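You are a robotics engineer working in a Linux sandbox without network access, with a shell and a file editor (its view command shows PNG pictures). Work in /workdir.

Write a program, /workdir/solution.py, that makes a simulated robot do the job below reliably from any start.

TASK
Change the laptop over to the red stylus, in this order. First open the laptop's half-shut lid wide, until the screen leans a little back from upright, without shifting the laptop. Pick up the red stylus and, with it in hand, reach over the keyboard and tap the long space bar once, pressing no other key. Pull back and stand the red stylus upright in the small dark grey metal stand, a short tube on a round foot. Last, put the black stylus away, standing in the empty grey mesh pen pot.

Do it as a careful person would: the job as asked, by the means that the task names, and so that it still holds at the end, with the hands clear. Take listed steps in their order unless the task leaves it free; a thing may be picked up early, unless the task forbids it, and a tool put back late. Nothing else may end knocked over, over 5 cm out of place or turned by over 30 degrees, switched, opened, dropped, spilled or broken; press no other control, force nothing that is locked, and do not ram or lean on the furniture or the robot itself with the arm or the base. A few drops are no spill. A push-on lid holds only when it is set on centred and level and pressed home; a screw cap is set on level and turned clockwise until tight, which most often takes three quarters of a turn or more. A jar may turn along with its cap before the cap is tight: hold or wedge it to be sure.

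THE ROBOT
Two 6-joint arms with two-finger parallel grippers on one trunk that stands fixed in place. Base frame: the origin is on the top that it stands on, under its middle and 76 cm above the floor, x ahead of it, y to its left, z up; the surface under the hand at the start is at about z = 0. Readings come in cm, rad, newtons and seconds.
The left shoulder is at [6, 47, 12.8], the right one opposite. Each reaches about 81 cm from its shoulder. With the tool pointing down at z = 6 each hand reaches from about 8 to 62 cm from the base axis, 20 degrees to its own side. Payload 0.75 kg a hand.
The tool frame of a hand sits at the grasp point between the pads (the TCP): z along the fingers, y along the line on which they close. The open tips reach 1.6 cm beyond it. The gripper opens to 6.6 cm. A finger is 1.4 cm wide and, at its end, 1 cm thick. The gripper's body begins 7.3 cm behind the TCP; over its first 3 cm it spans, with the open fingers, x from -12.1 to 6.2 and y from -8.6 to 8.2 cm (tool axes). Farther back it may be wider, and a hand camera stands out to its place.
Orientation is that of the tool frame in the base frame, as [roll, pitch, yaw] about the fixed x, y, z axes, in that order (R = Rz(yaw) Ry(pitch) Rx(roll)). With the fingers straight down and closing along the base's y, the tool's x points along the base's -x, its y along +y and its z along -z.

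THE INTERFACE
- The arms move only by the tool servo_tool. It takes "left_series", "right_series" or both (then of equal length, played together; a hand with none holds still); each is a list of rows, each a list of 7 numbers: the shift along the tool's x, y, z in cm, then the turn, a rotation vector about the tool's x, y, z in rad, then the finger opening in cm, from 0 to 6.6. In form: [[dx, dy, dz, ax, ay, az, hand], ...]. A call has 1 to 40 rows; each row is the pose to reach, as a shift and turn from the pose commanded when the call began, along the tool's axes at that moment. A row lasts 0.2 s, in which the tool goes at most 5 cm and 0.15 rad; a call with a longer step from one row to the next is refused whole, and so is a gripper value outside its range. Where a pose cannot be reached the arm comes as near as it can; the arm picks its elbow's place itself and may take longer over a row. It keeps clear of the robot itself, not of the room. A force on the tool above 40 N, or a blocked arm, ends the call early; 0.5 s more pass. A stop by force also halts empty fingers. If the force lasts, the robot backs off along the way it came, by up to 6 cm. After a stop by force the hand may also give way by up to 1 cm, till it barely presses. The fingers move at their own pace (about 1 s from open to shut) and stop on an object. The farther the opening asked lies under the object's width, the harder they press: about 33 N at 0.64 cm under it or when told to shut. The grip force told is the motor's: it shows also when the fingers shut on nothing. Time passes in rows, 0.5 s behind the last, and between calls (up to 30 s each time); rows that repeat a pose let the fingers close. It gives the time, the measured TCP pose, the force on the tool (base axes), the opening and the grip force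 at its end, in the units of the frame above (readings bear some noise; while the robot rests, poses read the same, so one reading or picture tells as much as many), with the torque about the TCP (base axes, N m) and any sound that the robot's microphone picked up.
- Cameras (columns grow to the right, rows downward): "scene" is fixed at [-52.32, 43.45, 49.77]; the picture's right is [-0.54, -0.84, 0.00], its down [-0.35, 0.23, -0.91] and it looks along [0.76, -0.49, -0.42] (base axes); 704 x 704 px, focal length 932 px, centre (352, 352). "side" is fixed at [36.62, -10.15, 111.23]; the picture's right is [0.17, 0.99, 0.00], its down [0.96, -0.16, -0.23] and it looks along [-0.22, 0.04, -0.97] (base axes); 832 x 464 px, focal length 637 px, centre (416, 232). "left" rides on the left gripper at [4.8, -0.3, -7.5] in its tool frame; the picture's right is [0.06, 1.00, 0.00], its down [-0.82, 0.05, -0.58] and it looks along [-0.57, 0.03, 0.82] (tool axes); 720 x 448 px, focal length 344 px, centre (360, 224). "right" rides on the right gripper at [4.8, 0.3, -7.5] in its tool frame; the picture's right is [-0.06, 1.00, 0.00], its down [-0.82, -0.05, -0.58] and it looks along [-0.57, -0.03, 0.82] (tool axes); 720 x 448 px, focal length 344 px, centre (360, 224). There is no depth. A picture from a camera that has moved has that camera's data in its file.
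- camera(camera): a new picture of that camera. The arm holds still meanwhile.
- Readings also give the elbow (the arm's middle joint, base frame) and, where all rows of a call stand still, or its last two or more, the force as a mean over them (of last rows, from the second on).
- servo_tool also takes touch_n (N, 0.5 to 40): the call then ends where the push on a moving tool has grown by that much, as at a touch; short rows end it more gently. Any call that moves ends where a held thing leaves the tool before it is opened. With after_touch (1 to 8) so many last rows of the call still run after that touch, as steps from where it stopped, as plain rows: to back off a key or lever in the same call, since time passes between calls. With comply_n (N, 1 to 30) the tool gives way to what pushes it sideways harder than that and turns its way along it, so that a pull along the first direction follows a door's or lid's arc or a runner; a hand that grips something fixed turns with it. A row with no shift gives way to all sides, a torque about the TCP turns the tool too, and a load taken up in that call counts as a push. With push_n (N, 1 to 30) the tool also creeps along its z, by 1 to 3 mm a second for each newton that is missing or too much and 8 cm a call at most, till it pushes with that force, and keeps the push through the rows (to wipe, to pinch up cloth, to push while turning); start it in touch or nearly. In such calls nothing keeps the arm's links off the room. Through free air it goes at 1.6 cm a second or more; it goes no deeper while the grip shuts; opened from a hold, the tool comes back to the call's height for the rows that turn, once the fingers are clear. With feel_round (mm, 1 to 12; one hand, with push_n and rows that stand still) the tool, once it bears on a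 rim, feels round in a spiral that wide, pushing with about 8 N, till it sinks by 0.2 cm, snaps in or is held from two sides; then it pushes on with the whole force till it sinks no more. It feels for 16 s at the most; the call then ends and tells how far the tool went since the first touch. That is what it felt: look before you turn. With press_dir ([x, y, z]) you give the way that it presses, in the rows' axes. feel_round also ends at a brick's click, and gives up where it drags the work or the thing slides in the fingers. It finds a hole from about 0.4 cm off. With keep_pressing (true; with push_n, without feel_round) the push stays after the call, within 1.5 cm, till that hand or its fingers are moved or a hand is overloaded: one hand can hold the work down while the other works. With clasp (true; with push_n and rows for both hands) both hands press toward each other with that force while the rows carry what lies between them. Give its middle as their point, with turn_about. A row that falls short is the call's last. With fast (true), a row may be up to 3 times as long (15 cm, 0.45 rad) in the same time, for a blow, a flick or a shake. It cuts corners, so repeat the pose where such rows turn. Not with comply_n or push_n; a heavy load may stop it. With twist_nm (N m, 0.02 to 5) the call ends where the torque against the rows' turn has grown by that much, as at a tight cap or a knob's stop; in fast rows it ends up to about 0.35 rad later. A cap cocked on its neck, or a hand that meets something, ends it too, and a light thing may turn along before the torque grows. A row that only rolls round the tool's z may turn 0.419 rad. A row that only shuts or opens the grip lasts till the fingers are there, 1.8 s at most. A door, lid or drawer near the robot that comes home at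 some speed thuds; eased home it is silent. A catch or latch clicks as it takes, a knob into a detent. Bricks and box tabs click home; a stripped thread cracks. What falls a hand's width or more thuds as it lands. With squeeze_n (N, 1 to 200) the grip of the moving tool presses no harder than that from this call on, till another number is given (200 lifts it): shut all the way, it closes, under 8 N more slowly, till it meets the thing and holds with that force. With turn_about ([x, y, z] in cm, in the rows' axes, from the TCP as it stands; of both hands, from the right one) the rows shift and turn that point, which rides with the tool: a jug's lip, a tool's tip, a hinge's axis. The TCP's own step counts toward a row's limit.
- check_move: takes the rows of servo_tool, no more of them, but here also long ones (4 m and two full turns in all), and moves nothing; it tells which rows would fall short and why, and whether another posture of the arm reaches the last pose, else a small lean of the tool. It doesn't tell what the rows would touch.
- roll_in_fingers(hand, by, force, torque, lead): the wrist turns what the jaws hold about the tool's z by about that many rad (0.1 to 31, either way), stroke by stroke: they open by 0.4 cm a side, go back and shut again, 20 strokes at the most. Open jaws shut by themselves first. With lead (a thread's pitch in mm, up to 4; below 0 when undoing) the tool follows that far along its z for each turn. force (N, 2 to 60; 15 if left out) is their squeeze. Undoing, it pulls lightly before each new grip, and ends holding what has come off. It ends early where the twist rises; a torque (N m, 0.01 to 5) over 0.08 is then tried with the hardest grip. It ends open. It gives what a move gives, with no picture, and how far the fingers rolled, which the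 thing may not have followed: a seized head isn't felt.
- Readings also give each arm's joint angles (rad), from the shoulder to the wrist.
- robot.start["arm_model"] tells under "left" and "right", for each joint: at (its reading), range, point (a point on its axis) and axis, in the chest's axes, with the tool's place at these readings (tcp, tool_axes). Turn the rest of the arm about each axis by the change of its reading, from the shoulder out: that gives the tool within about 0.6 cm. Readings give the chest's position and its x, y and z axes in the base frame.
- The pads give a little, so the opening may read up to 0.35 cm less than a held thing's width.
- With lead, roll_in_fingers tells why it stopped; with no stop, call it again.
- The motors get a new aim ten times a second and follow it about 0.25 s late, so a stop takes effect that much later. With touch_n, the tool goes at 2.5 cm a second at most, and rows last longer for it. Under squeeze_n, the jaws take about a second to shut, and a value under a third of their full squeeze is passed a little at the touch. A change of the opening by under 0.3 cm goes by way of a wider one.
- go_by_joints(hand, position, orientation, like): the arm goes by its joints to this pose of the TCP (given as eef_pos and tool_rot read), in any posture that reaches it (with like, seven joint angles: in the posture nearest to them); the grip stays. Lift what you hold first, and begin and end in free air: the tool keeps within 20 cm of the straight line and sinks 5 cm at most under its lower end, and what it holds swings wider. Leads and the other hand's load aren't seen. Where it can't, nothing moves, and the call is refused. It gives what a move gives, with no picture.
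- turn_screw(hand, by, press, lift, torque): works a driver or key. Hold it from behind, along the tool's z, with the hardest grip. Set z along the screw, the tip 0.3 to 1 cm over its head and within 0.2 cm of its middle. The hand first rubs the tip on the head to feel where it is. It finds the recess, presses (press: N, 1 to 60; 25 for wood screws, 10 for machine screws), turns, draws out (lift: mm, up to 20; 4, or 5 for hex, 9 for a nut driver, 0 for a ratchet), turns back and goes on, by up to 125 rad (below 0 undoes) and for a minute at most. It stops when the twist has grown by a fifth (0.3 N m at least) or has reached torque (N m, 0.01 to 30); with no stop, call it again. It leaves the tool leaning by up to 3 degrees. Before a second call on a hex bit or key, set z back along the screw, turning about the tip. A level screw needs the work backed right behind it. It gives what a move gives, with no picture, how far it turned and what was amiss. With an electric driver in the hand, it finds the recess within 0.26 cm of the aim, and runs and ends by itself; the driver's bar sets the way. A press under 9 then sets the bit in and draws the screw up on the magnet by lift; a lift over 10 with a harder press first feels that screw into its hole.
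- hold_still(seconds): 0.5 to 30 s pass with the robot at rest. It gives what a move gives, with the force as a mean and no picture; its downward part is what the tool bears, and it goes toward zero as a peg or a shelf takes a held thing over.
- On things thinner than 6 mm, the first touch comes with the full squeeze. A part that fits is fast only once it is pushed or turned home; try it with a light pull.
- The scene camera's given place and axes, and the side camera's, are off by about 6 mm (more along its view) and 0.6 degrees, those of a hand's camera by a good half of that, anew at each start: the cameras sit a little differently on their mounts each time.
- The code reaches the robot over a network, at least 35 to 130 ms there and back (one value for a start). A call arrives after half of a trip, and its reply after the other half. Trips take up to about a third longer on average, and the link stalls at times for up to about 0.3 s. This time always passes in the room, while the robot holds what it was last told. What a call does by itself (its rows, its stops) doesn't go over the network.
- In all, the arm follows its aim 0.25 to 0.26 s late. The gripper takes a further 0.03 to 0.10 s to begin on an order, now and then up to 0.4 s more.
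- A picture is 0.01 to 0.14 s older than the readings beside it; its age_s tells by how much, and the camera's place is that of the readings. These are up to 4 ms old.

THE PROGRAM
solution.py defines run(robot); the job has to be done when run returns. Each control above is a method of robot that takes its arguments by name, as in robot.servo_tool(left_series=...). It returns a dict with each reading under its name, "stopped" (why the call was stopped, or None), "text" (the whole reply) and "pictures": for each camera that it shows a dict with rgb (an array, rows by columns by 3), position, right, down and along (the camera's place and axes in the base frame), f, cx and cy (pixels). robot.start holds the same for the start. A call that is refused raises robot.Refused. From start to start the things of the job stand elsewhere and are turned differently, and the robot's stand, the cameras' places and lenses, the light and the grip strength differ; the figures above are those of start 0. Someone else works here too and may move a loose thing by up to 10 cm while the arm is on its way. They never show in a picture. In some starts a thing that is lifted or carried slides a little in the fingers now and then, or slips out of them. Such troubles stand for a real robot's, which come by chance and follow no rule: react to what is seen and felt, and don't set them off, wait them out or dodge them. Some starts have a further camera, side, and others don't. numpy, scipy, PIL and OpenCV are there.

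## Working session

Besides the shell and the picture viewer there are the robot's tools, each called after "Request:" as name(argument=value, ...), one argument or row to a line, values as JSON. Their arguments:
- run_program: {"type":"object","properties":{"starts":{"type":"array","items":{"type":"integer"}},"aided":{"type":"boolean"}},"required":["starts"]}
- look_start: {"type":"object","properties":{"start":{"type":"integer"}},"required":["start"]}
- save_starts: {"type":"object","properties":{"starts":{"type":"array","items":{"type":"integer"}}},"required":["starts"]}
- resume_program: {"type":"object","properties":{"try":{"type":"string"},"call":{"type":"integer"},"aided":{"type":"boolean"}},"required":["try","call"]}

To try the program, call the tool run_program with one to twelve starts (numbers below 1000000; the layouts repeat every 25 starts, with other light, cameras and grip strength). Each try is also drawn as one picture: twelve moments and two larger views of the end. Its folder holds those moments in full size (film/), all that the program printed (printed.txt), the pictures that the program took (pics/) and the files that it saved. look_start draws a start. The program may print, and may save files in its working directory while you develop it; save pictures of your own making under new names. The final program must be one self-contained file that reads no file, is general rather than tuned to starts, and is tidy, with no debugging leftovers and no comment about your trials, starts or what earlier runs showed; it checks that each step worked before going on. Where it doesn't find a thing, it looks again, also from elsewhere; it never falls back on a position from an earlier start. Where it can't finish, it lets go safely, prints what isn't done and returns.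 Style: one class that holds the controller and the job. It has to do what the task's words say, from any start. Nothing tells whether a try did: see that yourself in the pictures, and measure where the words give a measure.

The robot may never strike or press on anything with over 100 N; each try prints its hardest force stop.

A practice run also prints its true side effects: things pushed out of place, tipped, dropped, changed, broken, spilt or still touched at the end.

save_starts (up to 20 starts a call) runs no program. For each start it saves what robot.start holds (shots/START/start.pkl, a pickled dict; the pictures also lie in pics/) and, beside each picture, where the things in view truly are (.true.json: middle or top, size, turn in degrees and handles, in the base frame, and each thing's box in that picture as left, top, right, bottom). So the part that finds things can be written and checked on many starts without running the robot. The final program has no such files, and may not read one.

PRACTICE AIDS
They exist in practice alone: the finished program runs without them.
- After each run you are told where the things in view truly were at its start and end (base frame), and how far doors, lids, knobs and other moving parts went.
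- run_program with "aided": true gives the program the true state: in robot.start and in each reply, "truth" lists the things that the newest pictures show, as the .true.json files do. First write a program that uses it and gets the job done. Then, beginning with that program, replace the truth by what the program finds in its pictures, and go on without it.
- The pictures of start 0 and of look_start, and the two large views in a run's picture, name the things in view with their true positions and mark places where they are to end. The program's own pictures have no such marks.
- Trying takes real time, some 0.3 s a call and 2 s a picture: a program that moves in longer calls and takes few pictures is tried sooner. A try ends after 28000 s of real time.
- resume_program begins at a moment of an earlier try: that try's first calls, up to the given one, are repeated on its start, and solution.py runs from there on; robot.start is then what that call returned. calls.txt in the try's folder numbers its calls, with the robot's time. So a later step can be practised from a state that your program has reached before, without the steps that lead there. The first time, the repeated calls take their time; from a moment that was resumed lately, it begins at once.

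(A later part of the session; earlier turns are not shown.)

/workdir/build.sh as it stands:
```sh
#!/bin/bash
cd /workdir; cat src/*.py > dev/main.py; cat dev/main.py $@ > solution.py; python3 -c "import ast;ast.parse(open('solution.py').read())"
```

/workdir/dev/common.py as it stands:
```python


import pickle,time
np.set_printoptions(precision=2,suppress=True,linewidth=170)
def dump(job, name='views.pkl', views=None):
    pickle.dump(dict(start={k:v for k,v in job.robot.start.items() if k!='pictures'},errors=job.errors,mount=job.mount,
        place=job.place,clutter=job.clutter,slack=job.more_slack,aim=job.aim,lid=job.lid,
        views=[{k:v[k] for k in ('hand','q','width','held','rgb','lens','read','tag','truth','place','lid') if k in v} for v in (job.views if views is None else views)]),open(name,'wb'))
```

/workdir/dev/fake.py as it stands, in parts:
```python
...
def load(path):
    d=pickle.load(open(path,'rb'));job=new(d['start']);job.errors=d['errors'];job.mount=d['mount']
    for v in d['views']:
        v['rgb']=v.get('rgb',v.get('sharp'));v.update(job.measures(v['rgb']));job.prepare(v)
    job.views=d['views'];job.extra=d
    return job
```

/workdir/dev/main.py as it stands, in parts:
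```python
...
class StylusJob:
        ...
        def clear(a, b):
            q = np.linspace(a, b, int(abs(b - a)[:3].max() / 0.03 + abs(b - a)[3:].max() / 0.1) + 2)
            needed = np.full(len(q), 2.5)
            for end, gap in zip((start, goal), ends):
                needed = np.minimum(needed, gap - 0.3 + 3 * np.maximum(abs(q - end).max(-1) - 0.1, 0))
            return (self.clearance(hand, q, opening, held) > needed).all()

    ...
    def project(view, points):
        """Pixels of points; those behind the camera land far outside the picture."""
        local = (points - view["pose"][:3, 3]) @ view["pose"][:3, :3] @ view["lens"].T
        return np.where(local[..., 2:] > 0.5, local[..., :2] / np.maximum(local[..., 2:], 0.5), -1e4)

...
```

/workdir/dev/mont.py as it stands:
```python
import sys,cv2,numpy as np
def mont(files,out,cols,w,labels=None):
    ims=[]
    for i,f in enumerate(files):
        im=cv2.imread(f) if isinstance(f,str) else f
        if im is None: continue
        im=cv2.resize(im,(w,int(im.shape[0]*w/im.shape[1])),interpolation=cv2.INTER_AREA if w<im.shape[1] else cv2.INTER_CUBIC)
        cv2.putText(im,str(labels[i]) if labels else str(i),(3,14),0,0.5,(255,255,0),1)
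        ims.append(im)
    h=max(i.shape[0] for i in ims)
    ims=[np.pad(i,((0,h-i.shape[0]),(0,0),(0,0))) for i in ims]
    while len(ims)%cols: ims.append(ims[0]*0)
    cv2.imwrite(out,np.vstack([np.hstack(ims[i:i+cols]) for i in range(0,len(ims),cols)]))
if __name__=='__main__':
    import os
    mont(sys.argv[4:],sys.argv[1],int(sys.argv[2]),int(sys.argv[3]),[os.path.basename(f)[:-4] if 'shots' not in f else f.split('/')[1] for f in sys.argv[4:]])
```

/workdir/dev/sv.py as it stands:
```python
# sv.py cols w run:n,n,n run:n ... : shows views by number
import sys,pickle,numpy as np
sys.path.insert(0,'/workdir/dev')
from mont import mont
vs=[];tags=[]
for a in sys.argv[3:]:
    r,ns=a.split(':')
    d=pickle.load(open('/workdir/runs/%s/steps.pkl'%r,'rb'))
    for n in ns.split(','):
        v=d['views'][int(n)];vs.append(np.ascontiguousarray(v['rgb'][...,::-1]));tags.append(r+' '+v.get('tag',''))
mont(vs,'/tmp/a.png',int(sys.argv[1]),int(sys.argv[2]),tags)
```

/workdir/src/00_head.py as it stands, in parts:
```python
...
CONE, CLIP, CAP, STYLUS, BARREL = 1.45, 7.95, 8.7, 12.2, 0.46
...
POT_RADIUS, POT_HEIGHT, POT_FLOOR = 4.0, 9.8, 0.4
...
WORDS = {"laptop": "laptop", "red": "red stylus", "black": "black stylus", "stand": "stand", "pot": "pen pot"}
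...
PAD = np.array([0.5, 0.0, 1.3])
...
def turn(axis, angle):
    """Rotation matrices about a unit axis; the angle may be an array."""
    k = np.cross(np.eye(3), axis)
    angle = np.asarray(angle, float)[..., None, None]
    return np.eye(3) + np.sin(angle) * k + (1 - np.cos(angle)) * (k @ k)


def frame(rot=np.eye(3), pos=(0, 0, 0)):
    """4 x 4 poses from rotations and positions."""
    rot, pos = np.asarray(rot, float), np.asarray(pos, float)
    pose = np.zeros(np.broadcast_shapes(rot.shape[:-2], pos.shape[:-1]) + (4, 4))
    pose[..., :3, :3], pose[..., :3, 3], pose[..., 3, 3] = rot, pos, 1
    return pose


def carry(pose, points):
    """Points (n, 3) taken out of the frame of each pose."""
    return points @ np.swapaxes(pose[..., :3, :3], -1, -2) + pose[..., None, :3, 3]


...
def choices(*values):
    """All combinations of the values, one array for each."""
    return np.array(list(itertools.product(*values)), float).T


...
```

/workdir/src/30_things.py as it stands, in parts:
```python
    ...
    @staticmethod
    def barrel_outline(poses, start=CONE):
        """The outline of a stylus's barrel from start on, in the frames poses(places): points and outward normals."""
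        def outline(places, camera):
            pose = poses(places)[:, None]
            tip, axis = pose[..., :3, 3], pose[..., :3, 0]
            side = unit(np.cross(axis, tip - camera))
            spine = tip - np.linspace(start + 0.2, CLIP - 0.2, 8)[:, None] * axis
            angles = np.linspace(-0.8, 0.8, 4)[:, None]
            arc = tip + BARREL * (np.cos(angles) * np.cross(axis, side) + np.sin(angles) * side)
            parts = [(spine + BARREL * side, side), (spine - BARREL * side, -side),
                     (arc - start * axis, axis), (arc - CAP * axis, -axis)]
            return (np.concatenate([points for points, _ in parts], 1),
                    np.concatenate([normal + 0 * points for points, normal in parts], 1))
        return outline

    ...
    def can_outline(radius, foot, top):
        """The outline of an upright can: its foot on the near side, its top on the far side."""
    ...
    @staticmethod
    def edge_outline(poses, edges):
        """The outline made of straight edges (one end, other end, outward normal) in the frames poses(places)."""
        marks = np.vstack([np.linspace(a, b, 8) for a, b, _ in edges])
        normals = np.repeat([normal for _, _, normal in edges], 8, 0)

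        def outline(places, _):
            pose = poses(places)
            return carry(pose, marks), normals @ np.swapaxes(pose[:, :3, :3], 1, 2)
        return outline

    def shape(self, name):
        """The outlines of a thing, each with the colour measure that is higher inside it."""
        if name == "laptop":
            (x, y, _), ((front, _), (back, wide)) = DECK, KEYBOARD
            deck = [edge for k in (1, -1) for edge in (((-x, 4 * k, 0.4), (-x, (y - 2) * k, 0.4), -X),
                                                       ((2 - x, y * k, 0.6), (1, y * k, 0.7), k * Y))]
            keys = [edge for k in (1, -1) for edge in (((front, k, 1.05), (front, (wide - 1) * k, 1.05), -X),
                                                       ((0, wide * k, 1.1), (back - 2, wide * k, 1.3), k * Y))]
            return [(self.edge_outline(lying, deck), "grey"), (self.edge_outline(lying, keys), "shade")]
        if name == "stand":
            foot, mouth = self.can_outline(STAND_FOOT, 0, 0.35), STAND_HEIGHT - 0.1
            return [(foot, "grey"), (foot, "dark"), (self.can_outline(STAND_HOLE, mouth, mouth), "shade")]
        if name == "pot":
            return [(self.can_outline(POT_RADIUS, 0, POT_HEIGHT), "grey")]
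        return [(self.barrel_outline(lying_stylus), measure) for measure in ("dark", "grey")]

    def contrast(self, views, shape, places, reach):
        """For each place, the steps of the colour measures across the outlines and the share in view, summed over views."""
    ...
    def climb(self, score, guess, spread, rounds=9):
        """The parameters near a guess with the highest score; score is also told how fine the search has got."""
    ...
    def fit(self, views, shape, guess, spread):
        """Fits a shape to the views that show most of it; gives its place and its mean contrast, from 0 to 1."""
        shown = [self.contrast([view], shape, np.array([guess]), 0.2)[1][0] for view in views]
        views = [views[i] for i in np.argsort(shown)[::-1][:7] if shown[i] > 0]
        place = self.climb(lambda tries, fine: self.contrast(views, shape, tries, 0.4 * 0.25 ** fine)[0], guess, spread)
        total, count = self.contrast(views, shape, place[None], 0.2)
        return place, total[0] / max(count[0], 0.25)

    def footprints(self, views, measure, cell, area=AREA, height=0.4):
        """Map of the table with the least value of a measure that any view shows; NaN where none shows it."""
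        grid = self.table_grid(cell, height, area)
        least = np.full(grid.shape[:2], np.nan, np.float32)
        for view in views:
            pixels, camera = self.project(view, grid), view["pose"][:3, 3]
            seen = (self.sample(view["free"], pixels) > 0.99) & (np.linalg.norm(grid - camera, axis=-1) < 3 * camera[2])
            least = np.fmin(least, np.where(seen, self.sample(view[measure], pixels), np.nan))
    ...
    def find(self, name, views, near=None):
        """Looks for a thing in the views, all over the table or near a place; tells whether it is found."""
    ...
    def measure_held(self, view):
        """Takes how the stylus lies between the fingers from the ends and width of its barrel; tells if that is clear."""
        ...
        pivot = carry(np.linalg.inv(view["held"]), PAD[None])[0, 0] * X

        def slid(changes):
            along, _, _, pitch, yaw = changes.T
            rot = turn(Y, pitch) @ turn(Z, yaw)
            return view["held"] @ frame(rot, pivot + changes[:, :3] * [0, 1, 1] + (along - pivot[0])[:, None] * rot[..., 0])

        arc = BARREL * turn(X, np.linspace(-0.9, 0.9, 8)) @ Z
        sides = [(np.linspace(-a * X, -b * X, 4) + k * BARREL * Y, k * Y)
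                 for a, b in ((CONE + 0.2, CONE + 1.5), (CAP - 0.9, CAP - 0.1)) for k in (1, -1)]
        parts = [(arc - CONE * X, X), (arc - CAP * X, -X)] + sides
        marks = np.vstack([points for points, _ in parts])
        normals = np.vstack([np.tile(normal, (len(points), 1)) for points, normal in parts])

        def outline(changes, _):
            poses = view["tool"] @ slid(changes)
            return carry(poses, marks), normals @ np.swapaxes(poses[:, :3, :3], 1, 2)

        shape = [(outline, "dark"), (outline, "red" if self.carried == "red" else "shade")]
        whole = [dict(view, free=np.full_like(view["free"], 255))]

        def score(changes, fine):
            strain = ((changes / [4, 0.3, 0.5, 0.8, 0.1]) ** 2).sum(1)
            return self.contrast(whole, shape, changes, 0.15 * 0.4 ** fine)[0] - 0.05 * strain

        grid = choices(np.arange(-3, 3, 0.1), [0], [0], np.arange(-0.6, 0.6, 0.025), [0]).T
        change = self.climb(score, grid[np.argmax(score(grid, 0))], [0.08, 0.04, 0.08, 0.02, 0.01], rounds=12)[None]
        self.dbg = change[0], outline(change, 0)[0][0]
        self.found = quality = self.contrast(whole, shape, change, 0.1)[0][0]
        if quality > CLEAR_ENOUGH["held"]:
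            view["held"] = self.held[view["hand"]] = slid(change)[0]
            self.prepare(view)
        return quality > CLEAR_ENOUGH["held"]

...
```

View /tmp/a.png

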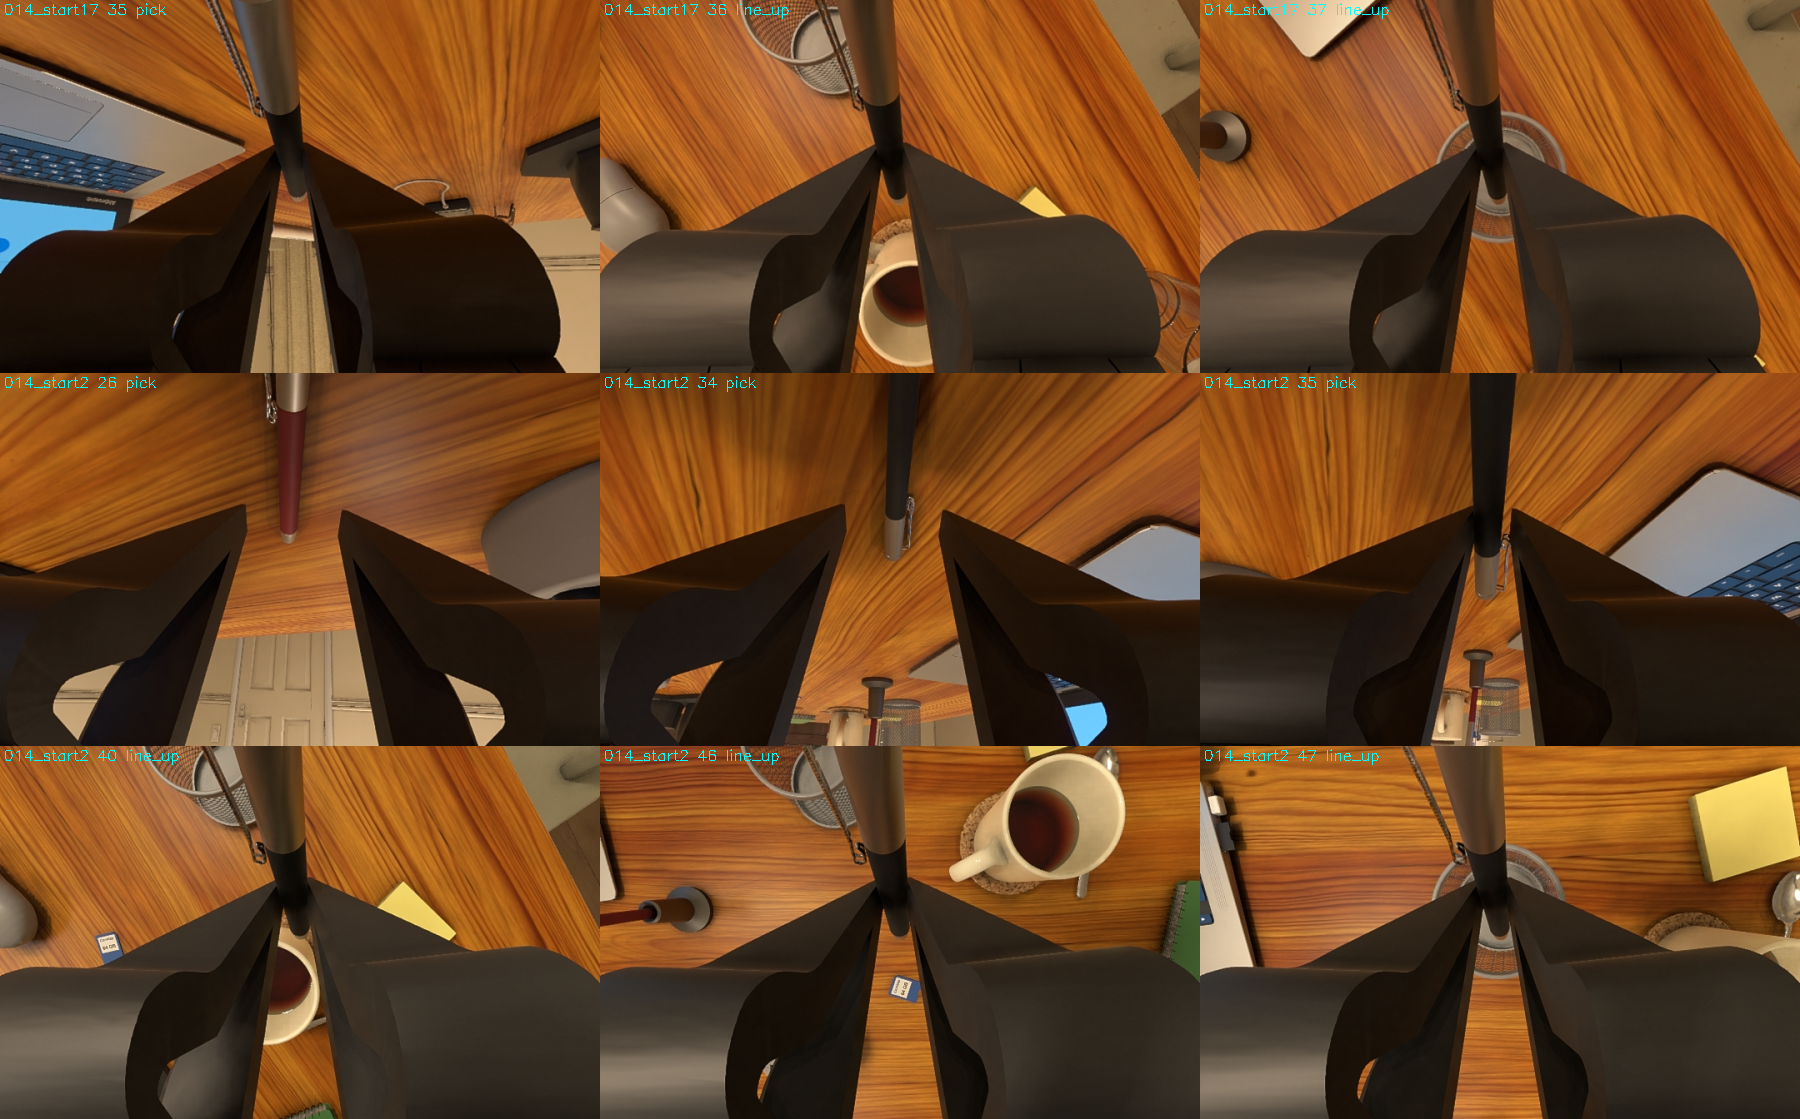

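```bash
cd /workdir/dev && cat > r4.py <<'EOF'
from fake import *
from mont import mont
ims=[];tags=[]
for a in sys.argv[1:]:
    r,ns=a.split(':')
    job=load('../runs/%s/steps.pkl'%r);job.lid=1.8
    for n in map(int,ns.split(',')):
        v=job.views[n]
        H=v['held']
        arc = BARREL * turn(X, np.linspace(-0.9, 0.9, 8)) @ Z
        sides = [np.linspace(-a * X, -b * X, 4) + k * BARREL * Y for a, b in ((CONE + 0.2, CONE + 1.5), (CAP - 0.9, CAP - 0.1)) for k in (1, -1)]
        pts=job.project(v,carry(v['tool']@H,np.vstack([arc-CONE*X,arc-CAP*X]+sides)))
        row=[]
        for k in('rgb','dark','shade'):
            im=v[k] if k=='rgb' else np.dstack([v[k]]*3)
            if k=='rgb': im=(255*(im/255.)**0.6).astype(np.uint8)
            im=cv2.resize(np.ascontiguousarray(im[70:270,310:400,::-1]),None,fx=3,fy=3)
            if k!='shade':
              for p in pts: cv2.circle(im,tuple(((p-[310,70]+.5)*3).astype(int).tolist()),1,(0,255,0),-1)
            row.append(im)
        ims.append(np.hstack(row));tags.append('%s %d'%(r,n));print(r,n,H[:3,3],H[:3,0])
mont(ims,'/tmp/a.png',2,810,tags)
EOF
python3 r4.py 014_start17:35,36,37 014_start2:47
```

```text
014_start17 35 [-4.08 -0.08  5.22] [-0.76 -0.01  0.65]
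014_start17 36 [-4.56 -0.11  5.69] [-0.76 -0.02  0.65]
014_start17 37 [-3.67 -0.01  4.31] [-0.81 -0.    0.59]
014_start2 47 [-3.94 -0.03  5.05] [-0.77 -0.    0.63]
```

View /tmp/a.png

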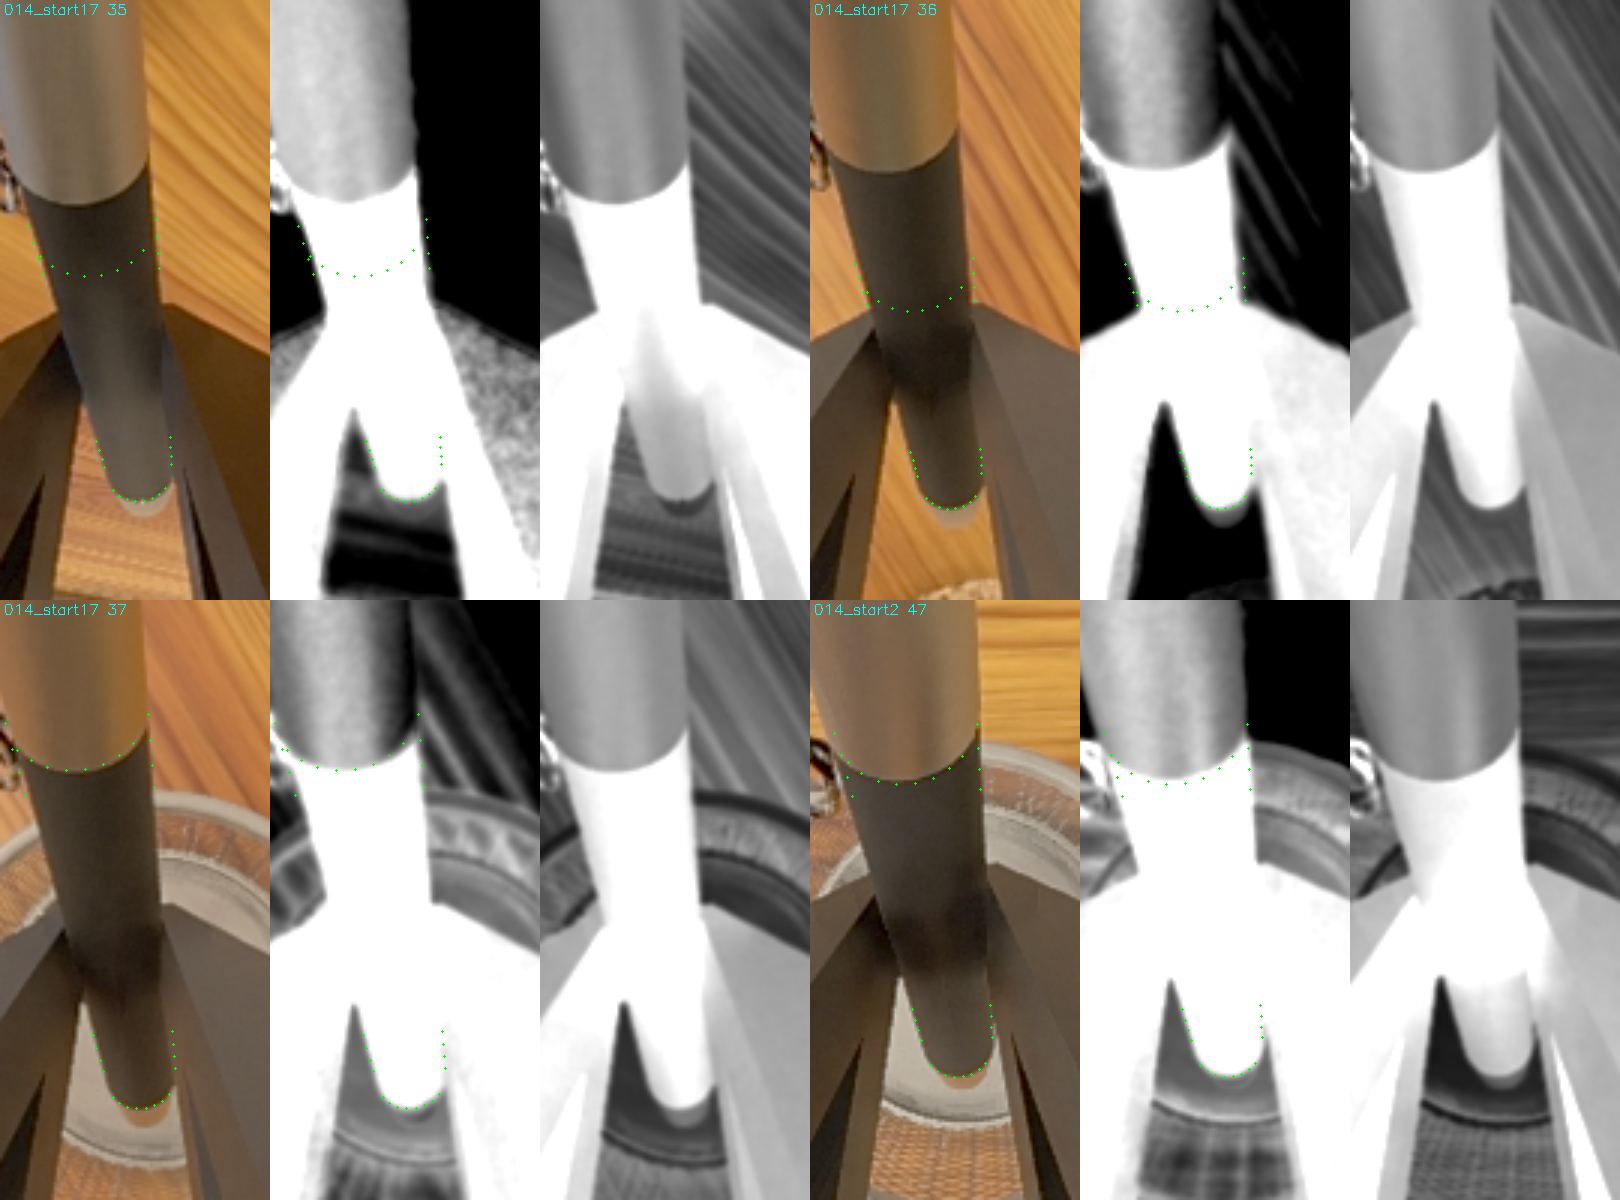

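```bash
cd /workdir/dev && python3 sv.py 4 450 014_start0:24,25,26,27 014_start17:24,25,26,27 014_start2:28,29,30,31 014_start9:26,27,36,40
```

```text
(no output)
```

View /tmp/a.png

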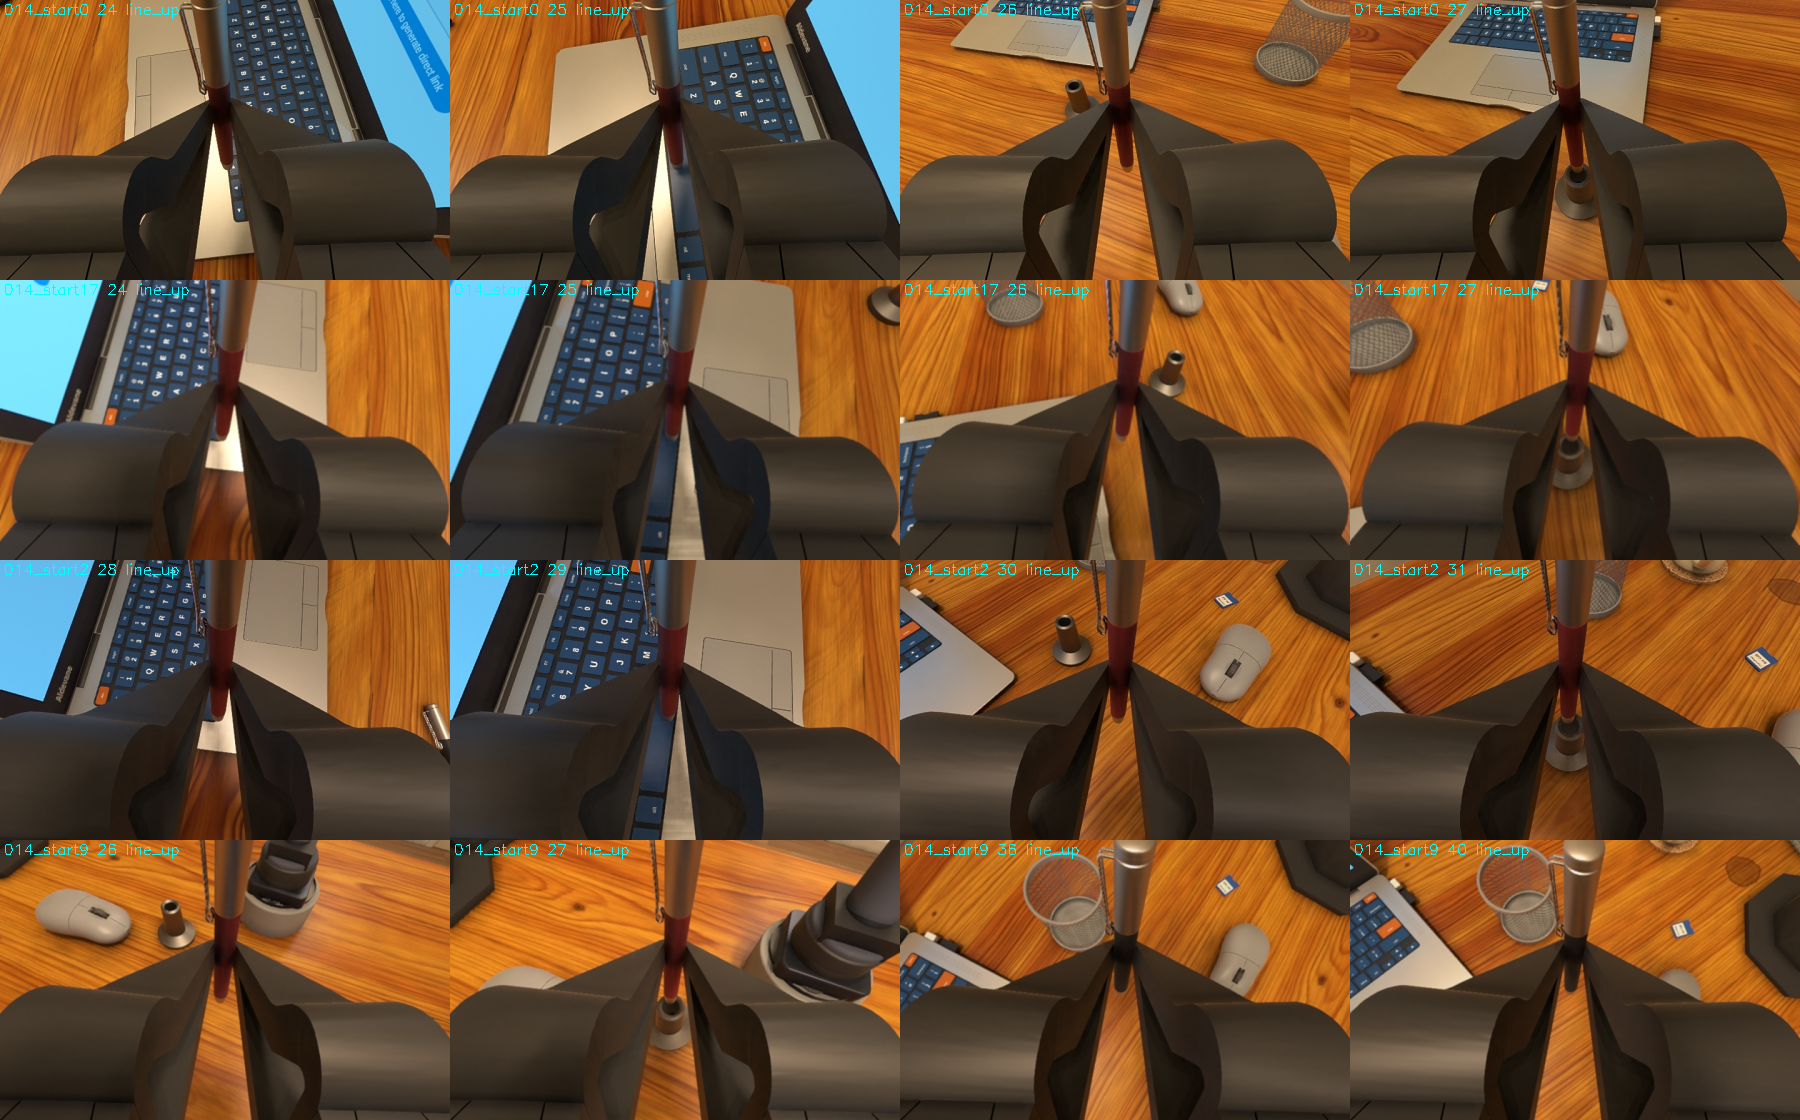

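```bash
cd /workdir && python3 - <<'EOF'
import re
p='src/30_things.py';s=open(p).read()
s=s.replace('''    def barrel_outline(poses, start=CONE):
        """The outline of a stylus's barrel from start on, in the frames poses(places): points and outward normals."""''','''    def barrel_outline(poses, start=CONE, ends=True):
        """The outline of a stylus's barrel from start on, in the frames poses(places): points and outward normals."""''')
s=s.replace('''            parts = [(spine + BARREL * side, side), (spine - BARREL * side, -side),
                     (arc - start * axis, axis), (arc - CAP * axis, -axis)]
''','''            parts = [(spine + BARREL * side, side), (spine - BARREL * side, -side)]
            parts += [(arc - start * axis, axis), (arc - CAP * axis, -axis)] * ends
''')
s=s.replace('''        return [(self.barrel_outline(lying_stylus), measure) for measure in ("dark", "grey")]''','''        return [(self.barrel_outline(lying_stylus), "dark"), (self.barrel_outline(lying_stylus, ends=False), "grey")]''')
s=s.replace('''            return [(self.can_outline(POT_RADIUS, 0, POT_HEIGHT), "grey")]''','''            return [(self.can_outline(POT_RADIUS, 0, top), "grey") for top in (POT_FLOOR, POT_HEIGHT)]''')
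s=s.replace('''        """Fits a shape to the views that show most of it; gives its place and its mean contrast, from 0 to 1."""
        shown = [self.contrast([view], shape, np.array([guess]), 0.2)[1][0] for view in views]
        views = [views[i] for i in np.argsort(shown)[::-1][:7] if shown[i] > 0]
        place = self.climb(lambda tries, fine: self.contrast(views, shape, tries, 0.4 * 0.25 ** fine)[0], guess, spread)
        total, count = self.contrast(views, shape, place[None], 0.2)
        return place, total[0] / max(count[0], 0.25)
''','''        """Fits a shape to the views that show most of it; gives its place and its mean contrast, from 0 to 1.

        What the views leave open stays as guessed.
        """
        shown = [self.contrast([view], shape, np.array([guess]), 0.2)[1][0] for view in views]
        views = [views[i] for i in np.argsort(shown)[::-1][:7] if shown[i] > 0]

        def score(tries, fine):
            return self.contrast(views, shape, tries, 0.4 * 0.25 ** fine)[0] - 0.03 * ((tries - guess) ** 2).sum(1)

        place = self.climb(score, guess, spread)
        total, count = self.contrast(views, shape, place[None], 0.2)
        return place, total[0] / max(count[0], 0.25)
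''')
s=s.replace('''        sides = [(np.linspace(-a * X, -b * X, 4) + k * BARREL * Y, k * Y)
                 for a, b in ((CONE + 0.2, CONE + 1.5), (CAP - 0.9, CAP - 0.1)) for k in (1, -1)]
        parts = [(arc - CONE * X, X), (arc - CAP * X, -X)] + sides
        marks = np.vstack([points for points, _ in parts])
        normals = np.vstack([np.tile(normal, (len(points), 1)) for points, normal in parts])

        def outline(changes, _):
            poses = view["tool"] @ slid(changes)
            return carry(poses, marks), normals @ np.swapaxes(poses[:, :3, :3], 1, 2)

        shape = [(outline, "dark"), (outline, "red" if self.carried == "red" else "shade")]
        whole = [dict(view, free=np.full_like(view["free"], 255))]

        def score(changes, fine):
            strain = ((changes / [4, 0.3, 0.5, 0.8, 0.1]) ** 2).sum(1)
            return self.contrast(whole, shape, changes, 0.15 * 0.4 ** fine)[0] - 0.05 * strain

        grid = choices(np.arange(-3, 3, 0.1), [0], [0], np.arange(-0.6, 0.6, 0.025), [0]).T
        change = self.climb(score, grid[np.argmax(score(grid, 0))], [0.08, 0.04, 0.08, 0.02, 0.01], rounds=12)[None]
        self.dbg = change[0], outline(change, 0)[0][0]
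        self.found = quality = self.contrast(whole, shape, change, 0.1)[0][0]
''','''        ends = [(arc - CONE * X, X), (arc - CAP * X, -X)]
        sides = [(np.linspace(-a * X, -b * X, 4) + k * BARREL * Y, k * Y)
                 for a, b in ((CONE + 0.2, CONE + 1.5), (CAP - 0.9, CAP - 0.1)) for k in (1, -1)]
        shape = [(self.marked_outline(lambda changes: view["tool"] @ slid(changes), parts), measure)
                 for parts in (ends, sides) for measure in ("dark", "red" if self.carried == "red" else "shade")]
        whole = [dict(view, free=np.full_like(view["free"], 255))]

        def score(changes, fine, shape=shape):
            strain = ((changes / [4, 0.3, 0.5, 0.8, 0.1]) ** 2).sum(1)
            return self.contrast(whole, shape, changes, 0.15 * 0.4 ** fine)[0] - 0.05 * strain

        grid = choices(np.arange(-3, 3, 0.1), [0], [0], np.arange(-0.6, 0.6, 0.025), [0]).T
        guess = grid[np.argmax(score(grid, 0, shape[:2]))]
        change = self.climb(score, guess, [0.08, 0.04, 0.08, 0.02, 0.01], rounds=12)[None]
        self.dbg = change[0],
        self.found = quality = self.contrast(whole, shape, change, 0.1)[0][0]
''')
s=s.replace('''    def edge_outline(poses, edges):
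        """The outline made of straight edges (one end, other end, outward normal) in the frames poses(places)."""
        marks = np.vstack([np.linspace(a, b, 8) for a, b, _ in edges])
        normals = np.repeat([normal for _, _, normal in edges], 8, 0)

        def outline(places, _):
            pose = poses(places)
            return carry(pose, marks), normals @ np.swapaxes(pose[:, :3, :3], 1, 2)
        return outline
''','''    def marked_outline(poses, parts):
        """The outline made of parts (points, their outward normal) in the frames poses(places)."""
        marks = np.vstack([points for points, _ in parts])
        normals = np.vstack([np.tile(normal, (len(points), 1)) for points, normal in parts])

        def outline(places, _):
            pose = poses(places)
            return carry(pose, marks), normals @ np.swapaxes(pose[:, :3, :3], 1, 2)
        return outline

    def edge_outline(self, poses, edges):
        """The same for straight edges (one end, other end, outward normal)."""
        return self.marked_outline(poses, [(np.linspace(a, b, 8), normal) for a, b, normal in edges])
''')
open(p,'w').write(s)
EOF
./build.sh dev/common.py dev/t_log.py; cd dev; cat > r5.py <<'EOF'
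# replay of close finds and held measurements on stored runs
from fake import *
import re
what=sys.argv[1]
for r in sys.argv[2:]:
    job=load('../runs/%s/steps.pkl'%r);job.lid=1.8;V=job.views;log=open('../runs/%s/log.txt'%r).read()
    fits=[];fit=job.fit
    def fit2(*a):
        x=fit(*a);fits.append(x);return x
    job.fit=fit2
    print('==',r)
    if 'f' in what:
      for n in WORDS:
        fits.clear();ok=job.find(n,V[:18]);print(n,job.place[n],np.array([q for _,q in fits]),end='; ')
      print()
      for n,vs in re.findall(r'find (\w+) v([\d,]+) \[',log):
        vs=[V[int(i)] for i in vs.split(',')]
        if ',' in what and n not in what.split(','): continue
        near=vs[0]['place'].get(n);fits.clear();job.place[n]=near
        ok=job.find(n,vs,near);p=job.place[n];cnt=job.contrast(vs,job.shape(n),p[None],0.2)[1][0]
        print(' ',n,[v['tag'] for v in vs],ok,(p-near)*[1,1,57][:len(p)],'cnt %.2f'%cnt,' '.join('%.2f@%.1f'%(q,np.linalg.norm((x-near)[:2])) for x,q in fits))
    if 'h' in what.split(',')[0]:
      name=None
      for m in re.finditer(r'pick (\w+) \.|measure_held v(\d+)',log):
        if m.group(1): name=m.group(1);continue
        v=V[int(m.group(2))];job.carried=name;H=v['held'];out=[]
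        if H[0,0]>0: continue
        for al,pi in((0,0),(0.8,0.1),(-0.8,-0.1),(-1,0.12)):
            piv=carry(np.linalg.inv(H),PAD[None])[0,0]*X
            v['held']=H@frame(pos=piv)@frame(turn(Y,pi))@frame(pos=-piv+al*X)
            job.measure_held(v);out.append(np.r_[v['held'][:3,3],job.found])
        out=np.array(out);print(' ',name,v['tag'],out.mean(0),'range',np.ptp(out,axis=0),'was',H[:3,3])
EOF
python3 r5.py h 014_start0 014_start9 014_start17 014_start2
```

```text
== 014_start0
  red 23 pick [-5.61 -0.01  4.18  0.59] range [0.04 0.01 0.04 0.  ] was [-5.63 -0.02  4.19]
  red 24 line_up [-5.72  0.02  4.26  0.41] range [0.04 0.01 0.04 0.  ] was [-5.71  0.02  4.24]
  red 25 line_up [-5.73 -0.01  4.28  0.35] range [0.03 0.01 0.03 0.  ] was [-5.75 -0.    4.29]
  red 26 line_up [-5.85 -0.    4.16  0.62] range [0.02 0.01 0.02 0.01] was [-5.87 -0.    4.18]
  red 27 line_up [-5.91  0.    4.2   0.6 ] range [0.04 0.02 0.03 0.  ] was [-5.89 -0.    4.18]
  black 31 pick [-5.55  0.04  4.01  0.56] range [0.03 0.01 0.04 0.01] was [-5.56  0.04  4.02]
  black 32 lay [-5.55  0.04  4.02  0.58] range [0.04 0.   0.04 0.  ] was [-5.58  0.05  4.03]
  black 35 pick [-4.71 -0.03  5.67  0.43] range [0.08 0.   0.09 0.  ] was [-4.73 -0.03  5.69]
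  black 36 line_up [-4.63 -0.04  5.86  0.43] range [0.07 0.01 0.09 0.  ] was [-4.6  -0.05  5.82]
  black 37 line_up [-4.74 -0.04  5.98  0.38] range [0.05 0.01 0.05 0.  ] was [-4.67 -0.03  5.91]
== 014_start9
  red 23 pick [-4.68  0.01  4.23  0.57] range [0.03 0.   0.03 0.  ] was [-4.68  0.    4.23]
  red 24 line_up [-4.82 -0.02  4.32  0.49] range [0.03 0.01 0.03 0.  ] was [-4.83 -0.02  4.32]
  red 25 line_up [-4.9   0.05  4.38  0.48] range [0.01 0.   0.01 0.  ] was [-4.89  0.05  4.37]
  red 26 line_up [-5.07  0.02  4.43  0.54] range [0.02 0.01 0.02 0.  ] was [-5.07  0.02  4.44]
  red 27 line_up [-5.09  0.03  4.47  0.56] range [0.03 0.01 0.03 0.  ] was [-5.11  0.02  4.49]
  black 31 pick [-8.82 -0.24  7.88  0.39] range [0.08 0.   0.09 0.  ] was [-8.79 -0.19  7.87]
  black 32 lay [-8.8  -0.21  7.88  0.43] range [0.1  0.01 0.1  0.  ] was [-8.79 -0.21  7.88]
  black 35 pick [-5.1   0.    5.45  0.53] range [0.03 0.01 0.03 0.  ] was [-5.04 -0.    5.38]
  black 36 line_up [-4.73  0.01  4.82  0.45] range [1.41 0.03 2.45 0.13] was [-5.08  0.02  5.44]
  black 37 line_up [-4.44  0.    4.26  0.35] range [1.51 0.02 2.54 0.1 ] was [-5.16  0.01  5.49]
  black 40 line_up [-5.21  0.02  5.64  0.52] range [0.07 0.   0.08 0.  ] was [-5.2   0.01  5.62]
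  black 41 line_up [-5.19  0.01  5.59  0.43] range [0.06 0.01 0.06 0.  ] was [-5.2   0.02  5.61]
== 014_start17
  red 23 pick [-4.74  0.03  4.3   0.53] range [0.06 0.   0.06 0.  ] was [-4.74  0.03  4.31]
  red 24 line_up [-4.75 -0.03  4.22  0.48] range [0.06 0.   0.05 0.  ] was [-4.73 -0.03  4.2 ]
  red 25 line_up [-4.8   0.04  4.26  0.44] range [0.01 0.   0.01 0.  ] was [-4.79  0.03  4.25]
  red 26 line_up [-4.83 -0.02  4.28  0.51] range [0.06 0.   0.06 0.  ] was [-4.84 -0.02  4.3 ]
  red 27 line_up [-4.83 -0.01  4.28  0.54] range [0.02 0.01 0.01 0.  ] was [-4.85 -0.01  4.29]
  black 31 pick [-4.65  0.    4.27  0.53] range [0.02 0.   0.03 0.  ] was [-4.64  0.    4.26]
  black 32 lay [-4.64 -0.    4.29  0.52] range [0.03 0.   0.02 0.  ] was [-4.65 -0.    4.29]
  black 35 pick [-3.68 -0.03  4.59  0.37] range [0.03 0.   0.04 0.  ] was [-4.08 -0.08  5.22]
  black 36 line_up [-3.65  0.01  4.31  0.47] range [0.07 0.01 0.08 0.  ] was [-4.56 -0.11  5.69]
  black 37 line_up [-3.58 -0.    4.22  0.41] range [0.03 0.   0.03 0.  ] was [-3.67 -0.01  4.31]
== 014_start2
  red 23 pick [-9.03  0.16  7.82  0.43] range [0.08 0.01 0.09 0.  ] was [-9.12  0.17  7.91]
  red 24 lay [-9.16  0.15  7.93  0.45] range [0.1 0.  0.1 0. ] was [-9.18  0.15  7.95]
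  red 27 pick [-4.46  0.02  4.05  0.54] range [0.03 0.   0.03 0.  ] was [-4.48  0.02  4.07]
  red 28 line_up [-4.54 -0.01  4.09  0.47] range [0.04 0.01 0.04 0.01] was [-4.5  -0.    4.05]
  red 29 line_up [-4.53  0.05  4.09  0.44] range [0.03 0.01 0.03 0.  ] was [-4.54  0.05  4.1 ]
  red 30 line_up [-4.59 -0.    3.96  0.61] range [0.01 0.01 0.02 0.  ] was [-4.59 -0.    3.96]
  red 31 line_up [-4.56 -0.02  3.92  0.54] range [0.02 0.   0.02 0.  ] was [-4.61 -0.01  3.96]
  black 39 pick [-3.91 -0.03  5.03  0.43] range [0.05 0.01 0.05 0.  ] was [-4.35 -0.07  5.77]
  black 40 line_up [-3.85 -0.01  5.    0.42] range [0.04 0.01 0.04 0.  ] was [-4.34 -0.06  5.77]
  black 43 line_up [-3.89 -0.01  5.02  0.45] range [0.02 0.   0.02 0.  ] was [-4.37 -0.06  5.78]
  black 46 line_up [-3.95 -0.03  5.05  0.41] range [0.13 0.01 0.16 0.  ] was [-4.41 -0.07  5.81]
  black 47 line_up [-3.96 -0.03  5.07  0.38] range [0.06 0.01 0.07 0.  ] was [-3.94 -0.03  5.05]
```

```bash
cd /workdir/dev; python3 r5.py f 014_start0 014_start9 014_start17 014_start2 | grep -v "look_at.*False" | awk '!s[$1 $2 $3 $4]++' | cut -c1-200
```

```text
== 014_start0
laptop [40.62  9.37  0.08] [0.31]; red [15.51  8.67  0.35] [0.78]; black [10.16 26.27  0.78] [0.67]; stand [22.11 -3.35] [0.46 0.12 0.09 0.16]; pot [ 38.35 -28.8 ] [0.58 0.14 0.09 0.09]; 
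  red ['21 pick'] True [-0.08 -0.05 -0.49] cnt 1.00 0.93@0.1
  red ['22 pick'] True [0.   0.   0.12] cnt 1.00 0.83@0.8 0.90@0.0
  laptop ['24 line_up'] True [-0.03  0.    0.41] cnt 0.19 0.58@0.0
  laptop ['25 line_up'] True [-0.13  0.37 -0.25] cnt 0.32 0.68@0.4
  laptop ['24 line_up', '25 line_up'] True [-0.12  0.5   0.42] cnt 0.49 0.60@0.5
  stand ['26 line_up'] True [0.11 0.07] cnt 0.49 0.04@19.0 0.16@4.9 0.04@10.9 0.57@0.1
  stand ['27 line_up'] True [-0.07  0.04] cnt 0.49 0.06@13.0 0.07@19.2 0.07@16.3 0.38@0.1
  stand ['26 line_up', '27 line_up'] True [0.08 0.07] cnt 0.99 0.08@13.1 0.46@0.1 0.06@19.2 0.04@16.8 0.46@0.1
  black ['29 pick'] True [-0.01 -0.    0.31] cnt 1.00 0.93@0.0
  black ['30 pick'] True [ 0.04 -0.01  0.08] cnt 1.00 0.91@0.0
  black ['33 pick'] True [-0.31 -0.01  0.02] cnt 0.99 0.93@0.3
  black ['34 pick'] True [-0.07 -0.09 -0.02] cnt 1.00 0.95@0.1
  pot ['36 line_up'] True [-0.13  0.2 ] cnt 0.27 0.13@18.2 0.63@0.2 0.62@0.2
  pot ['37 line_up'] True [ 0.09 -0.26] cnt 0.22 0.47@0.3
  pot ['36 line_up', '37 line_up'] True [-0.13  0.19] cnt 0.48 0.14@18.4 0.52@0.2 0.51@0.2
== 014_start9
laptop [39.73 15.19  0.09] [0.26]; red [12.05  9.68  4.26] [0.77]; black [16.71 38.51  3.51] [0.71]; stand [  9.19 -10.05] [0.5  0.09 0.06 0.08]; pot [ 34.55 -13.24] [0.46 0.22 0.08 0.09]; 
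  pot ['37 line_up'] False [0. 0.] cnt 0.16 0.15@2.3 0.17@0.3
  pot ['40 line_up'] True [0.15 0.17] cnt 0.51 0.15@21.6 0.56@0.2 0.17@16.6 0.12@9.2
  pot ['41 line_up'] False [0. 0.] cnt 0.13 0.21@22.5 0.20@0.3
  pot ['40 line_up', '41 line_up'] True [0.1  0.18] cnt 0.62 0.19@21.8 0.50@0.2 0.17@16.6 0.04@4.6
== 014_start17
laptop [49.85 10.32  0.11] [0.38]; red [18.56  0.85  3.73] [0.72]; black [19.98 20.55  4.42] [0.62]; stand [29.26 -7.9 ] [0.11 0.46 0.09 0.12]; pot [ 49.7  -24.74] [0.57 0.11 0.08 0.09]; 
  pot ['36 line_up'] False [0. 0.] cnt 0.27 0.19@0.2
== 014_start2
laptop [40.31 14.72  0.09] [0.25]; red [10.43  2.78  1.88] [0.77]; black [15.98 27.65  1.94] [0.61 0.41]; stand [29.07 -9.4 ] [0.48 0.13 0.05 0.09]; pot [ 40.48 -25.75] [0.52 0.22 0.08 0.04]; 
  red ['25 pick'] True [ 0.42 -0.33 -0.02] cnt 1.00 0.76@0.5
  red ['26 pick'] True [ 0.06  0.   -0.24] cnt 1.00 0.64@0.1 0.64@0.1
  laptop ['28 line_up'] True [-0.12 -0.03  0.  ] cnt 0.13 0.40@0.1
  laptop ['29 line_up'] True [ 0.01  0.16 -0.54] cnt 0.20 0.67@0.2
  laptop ['28 line_up', '29 line_up'] True [-0.1  -0.09 -0.36] cnt 0.31 0.61@6.1 0.83@0.1
  stand ['30 line_up'] True [ 0.17 -0.06] cnt 0.74 0.67@0.2 0.13@9.9 0.14@18.6 0.14@23.1
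  stand ['31 line_up'] True [-0.12  0.12] cnt 0.42 0.13@18.7 0.49@0.2 0.25@18.9 0.25@22.5
  stand ['30 line_up', '31 line_up'] True [ 0.13 -0.03] cnt 1.09 0.60@0.1 0.13@9.9 0.24@19.2 0.11@24.0
  black ['37 pick'] True [0.27 1.58 0.4 ] cnt 0.97 0.89@1.6 0.89@1.4
  black ['38 pick'] True [0.02 0.08 0.2 ] cnt 1.00 0.89@0.0 0.91@0.1
  pot ['40 line_up'] False [0. 0.] cnt 0.20 0.09@0.2
  pot ['41 look_at', '42 look_at'] True [-0.12 -0.03] cnt 1.10 0.60@0.1 0.08@12.8 0.23@18.2
  pot ['43 line_up'] False [0. 0.] cnt 0.21 0.09@0.1
  pot ['44 look_at', '45 look_at'] True [-0.01  0.02] cnt 1.11 0.59@0.0 0.07@12.7 0.27@18.3
  pot ['46 line_up'] True [-0.12  0.21] cnt 0.23 0.20@17.3 0.48@0.2
  pot ['47 line_up'] True [ 0.03 -0.3 ] cnt 0.25 0.48@0.3
  pot ['46 line_up', '47 line_up'] True [-0.18  0.1 ] cnt 0.48 0.20@17.3 0.04@4.8 0.35@0.2
```

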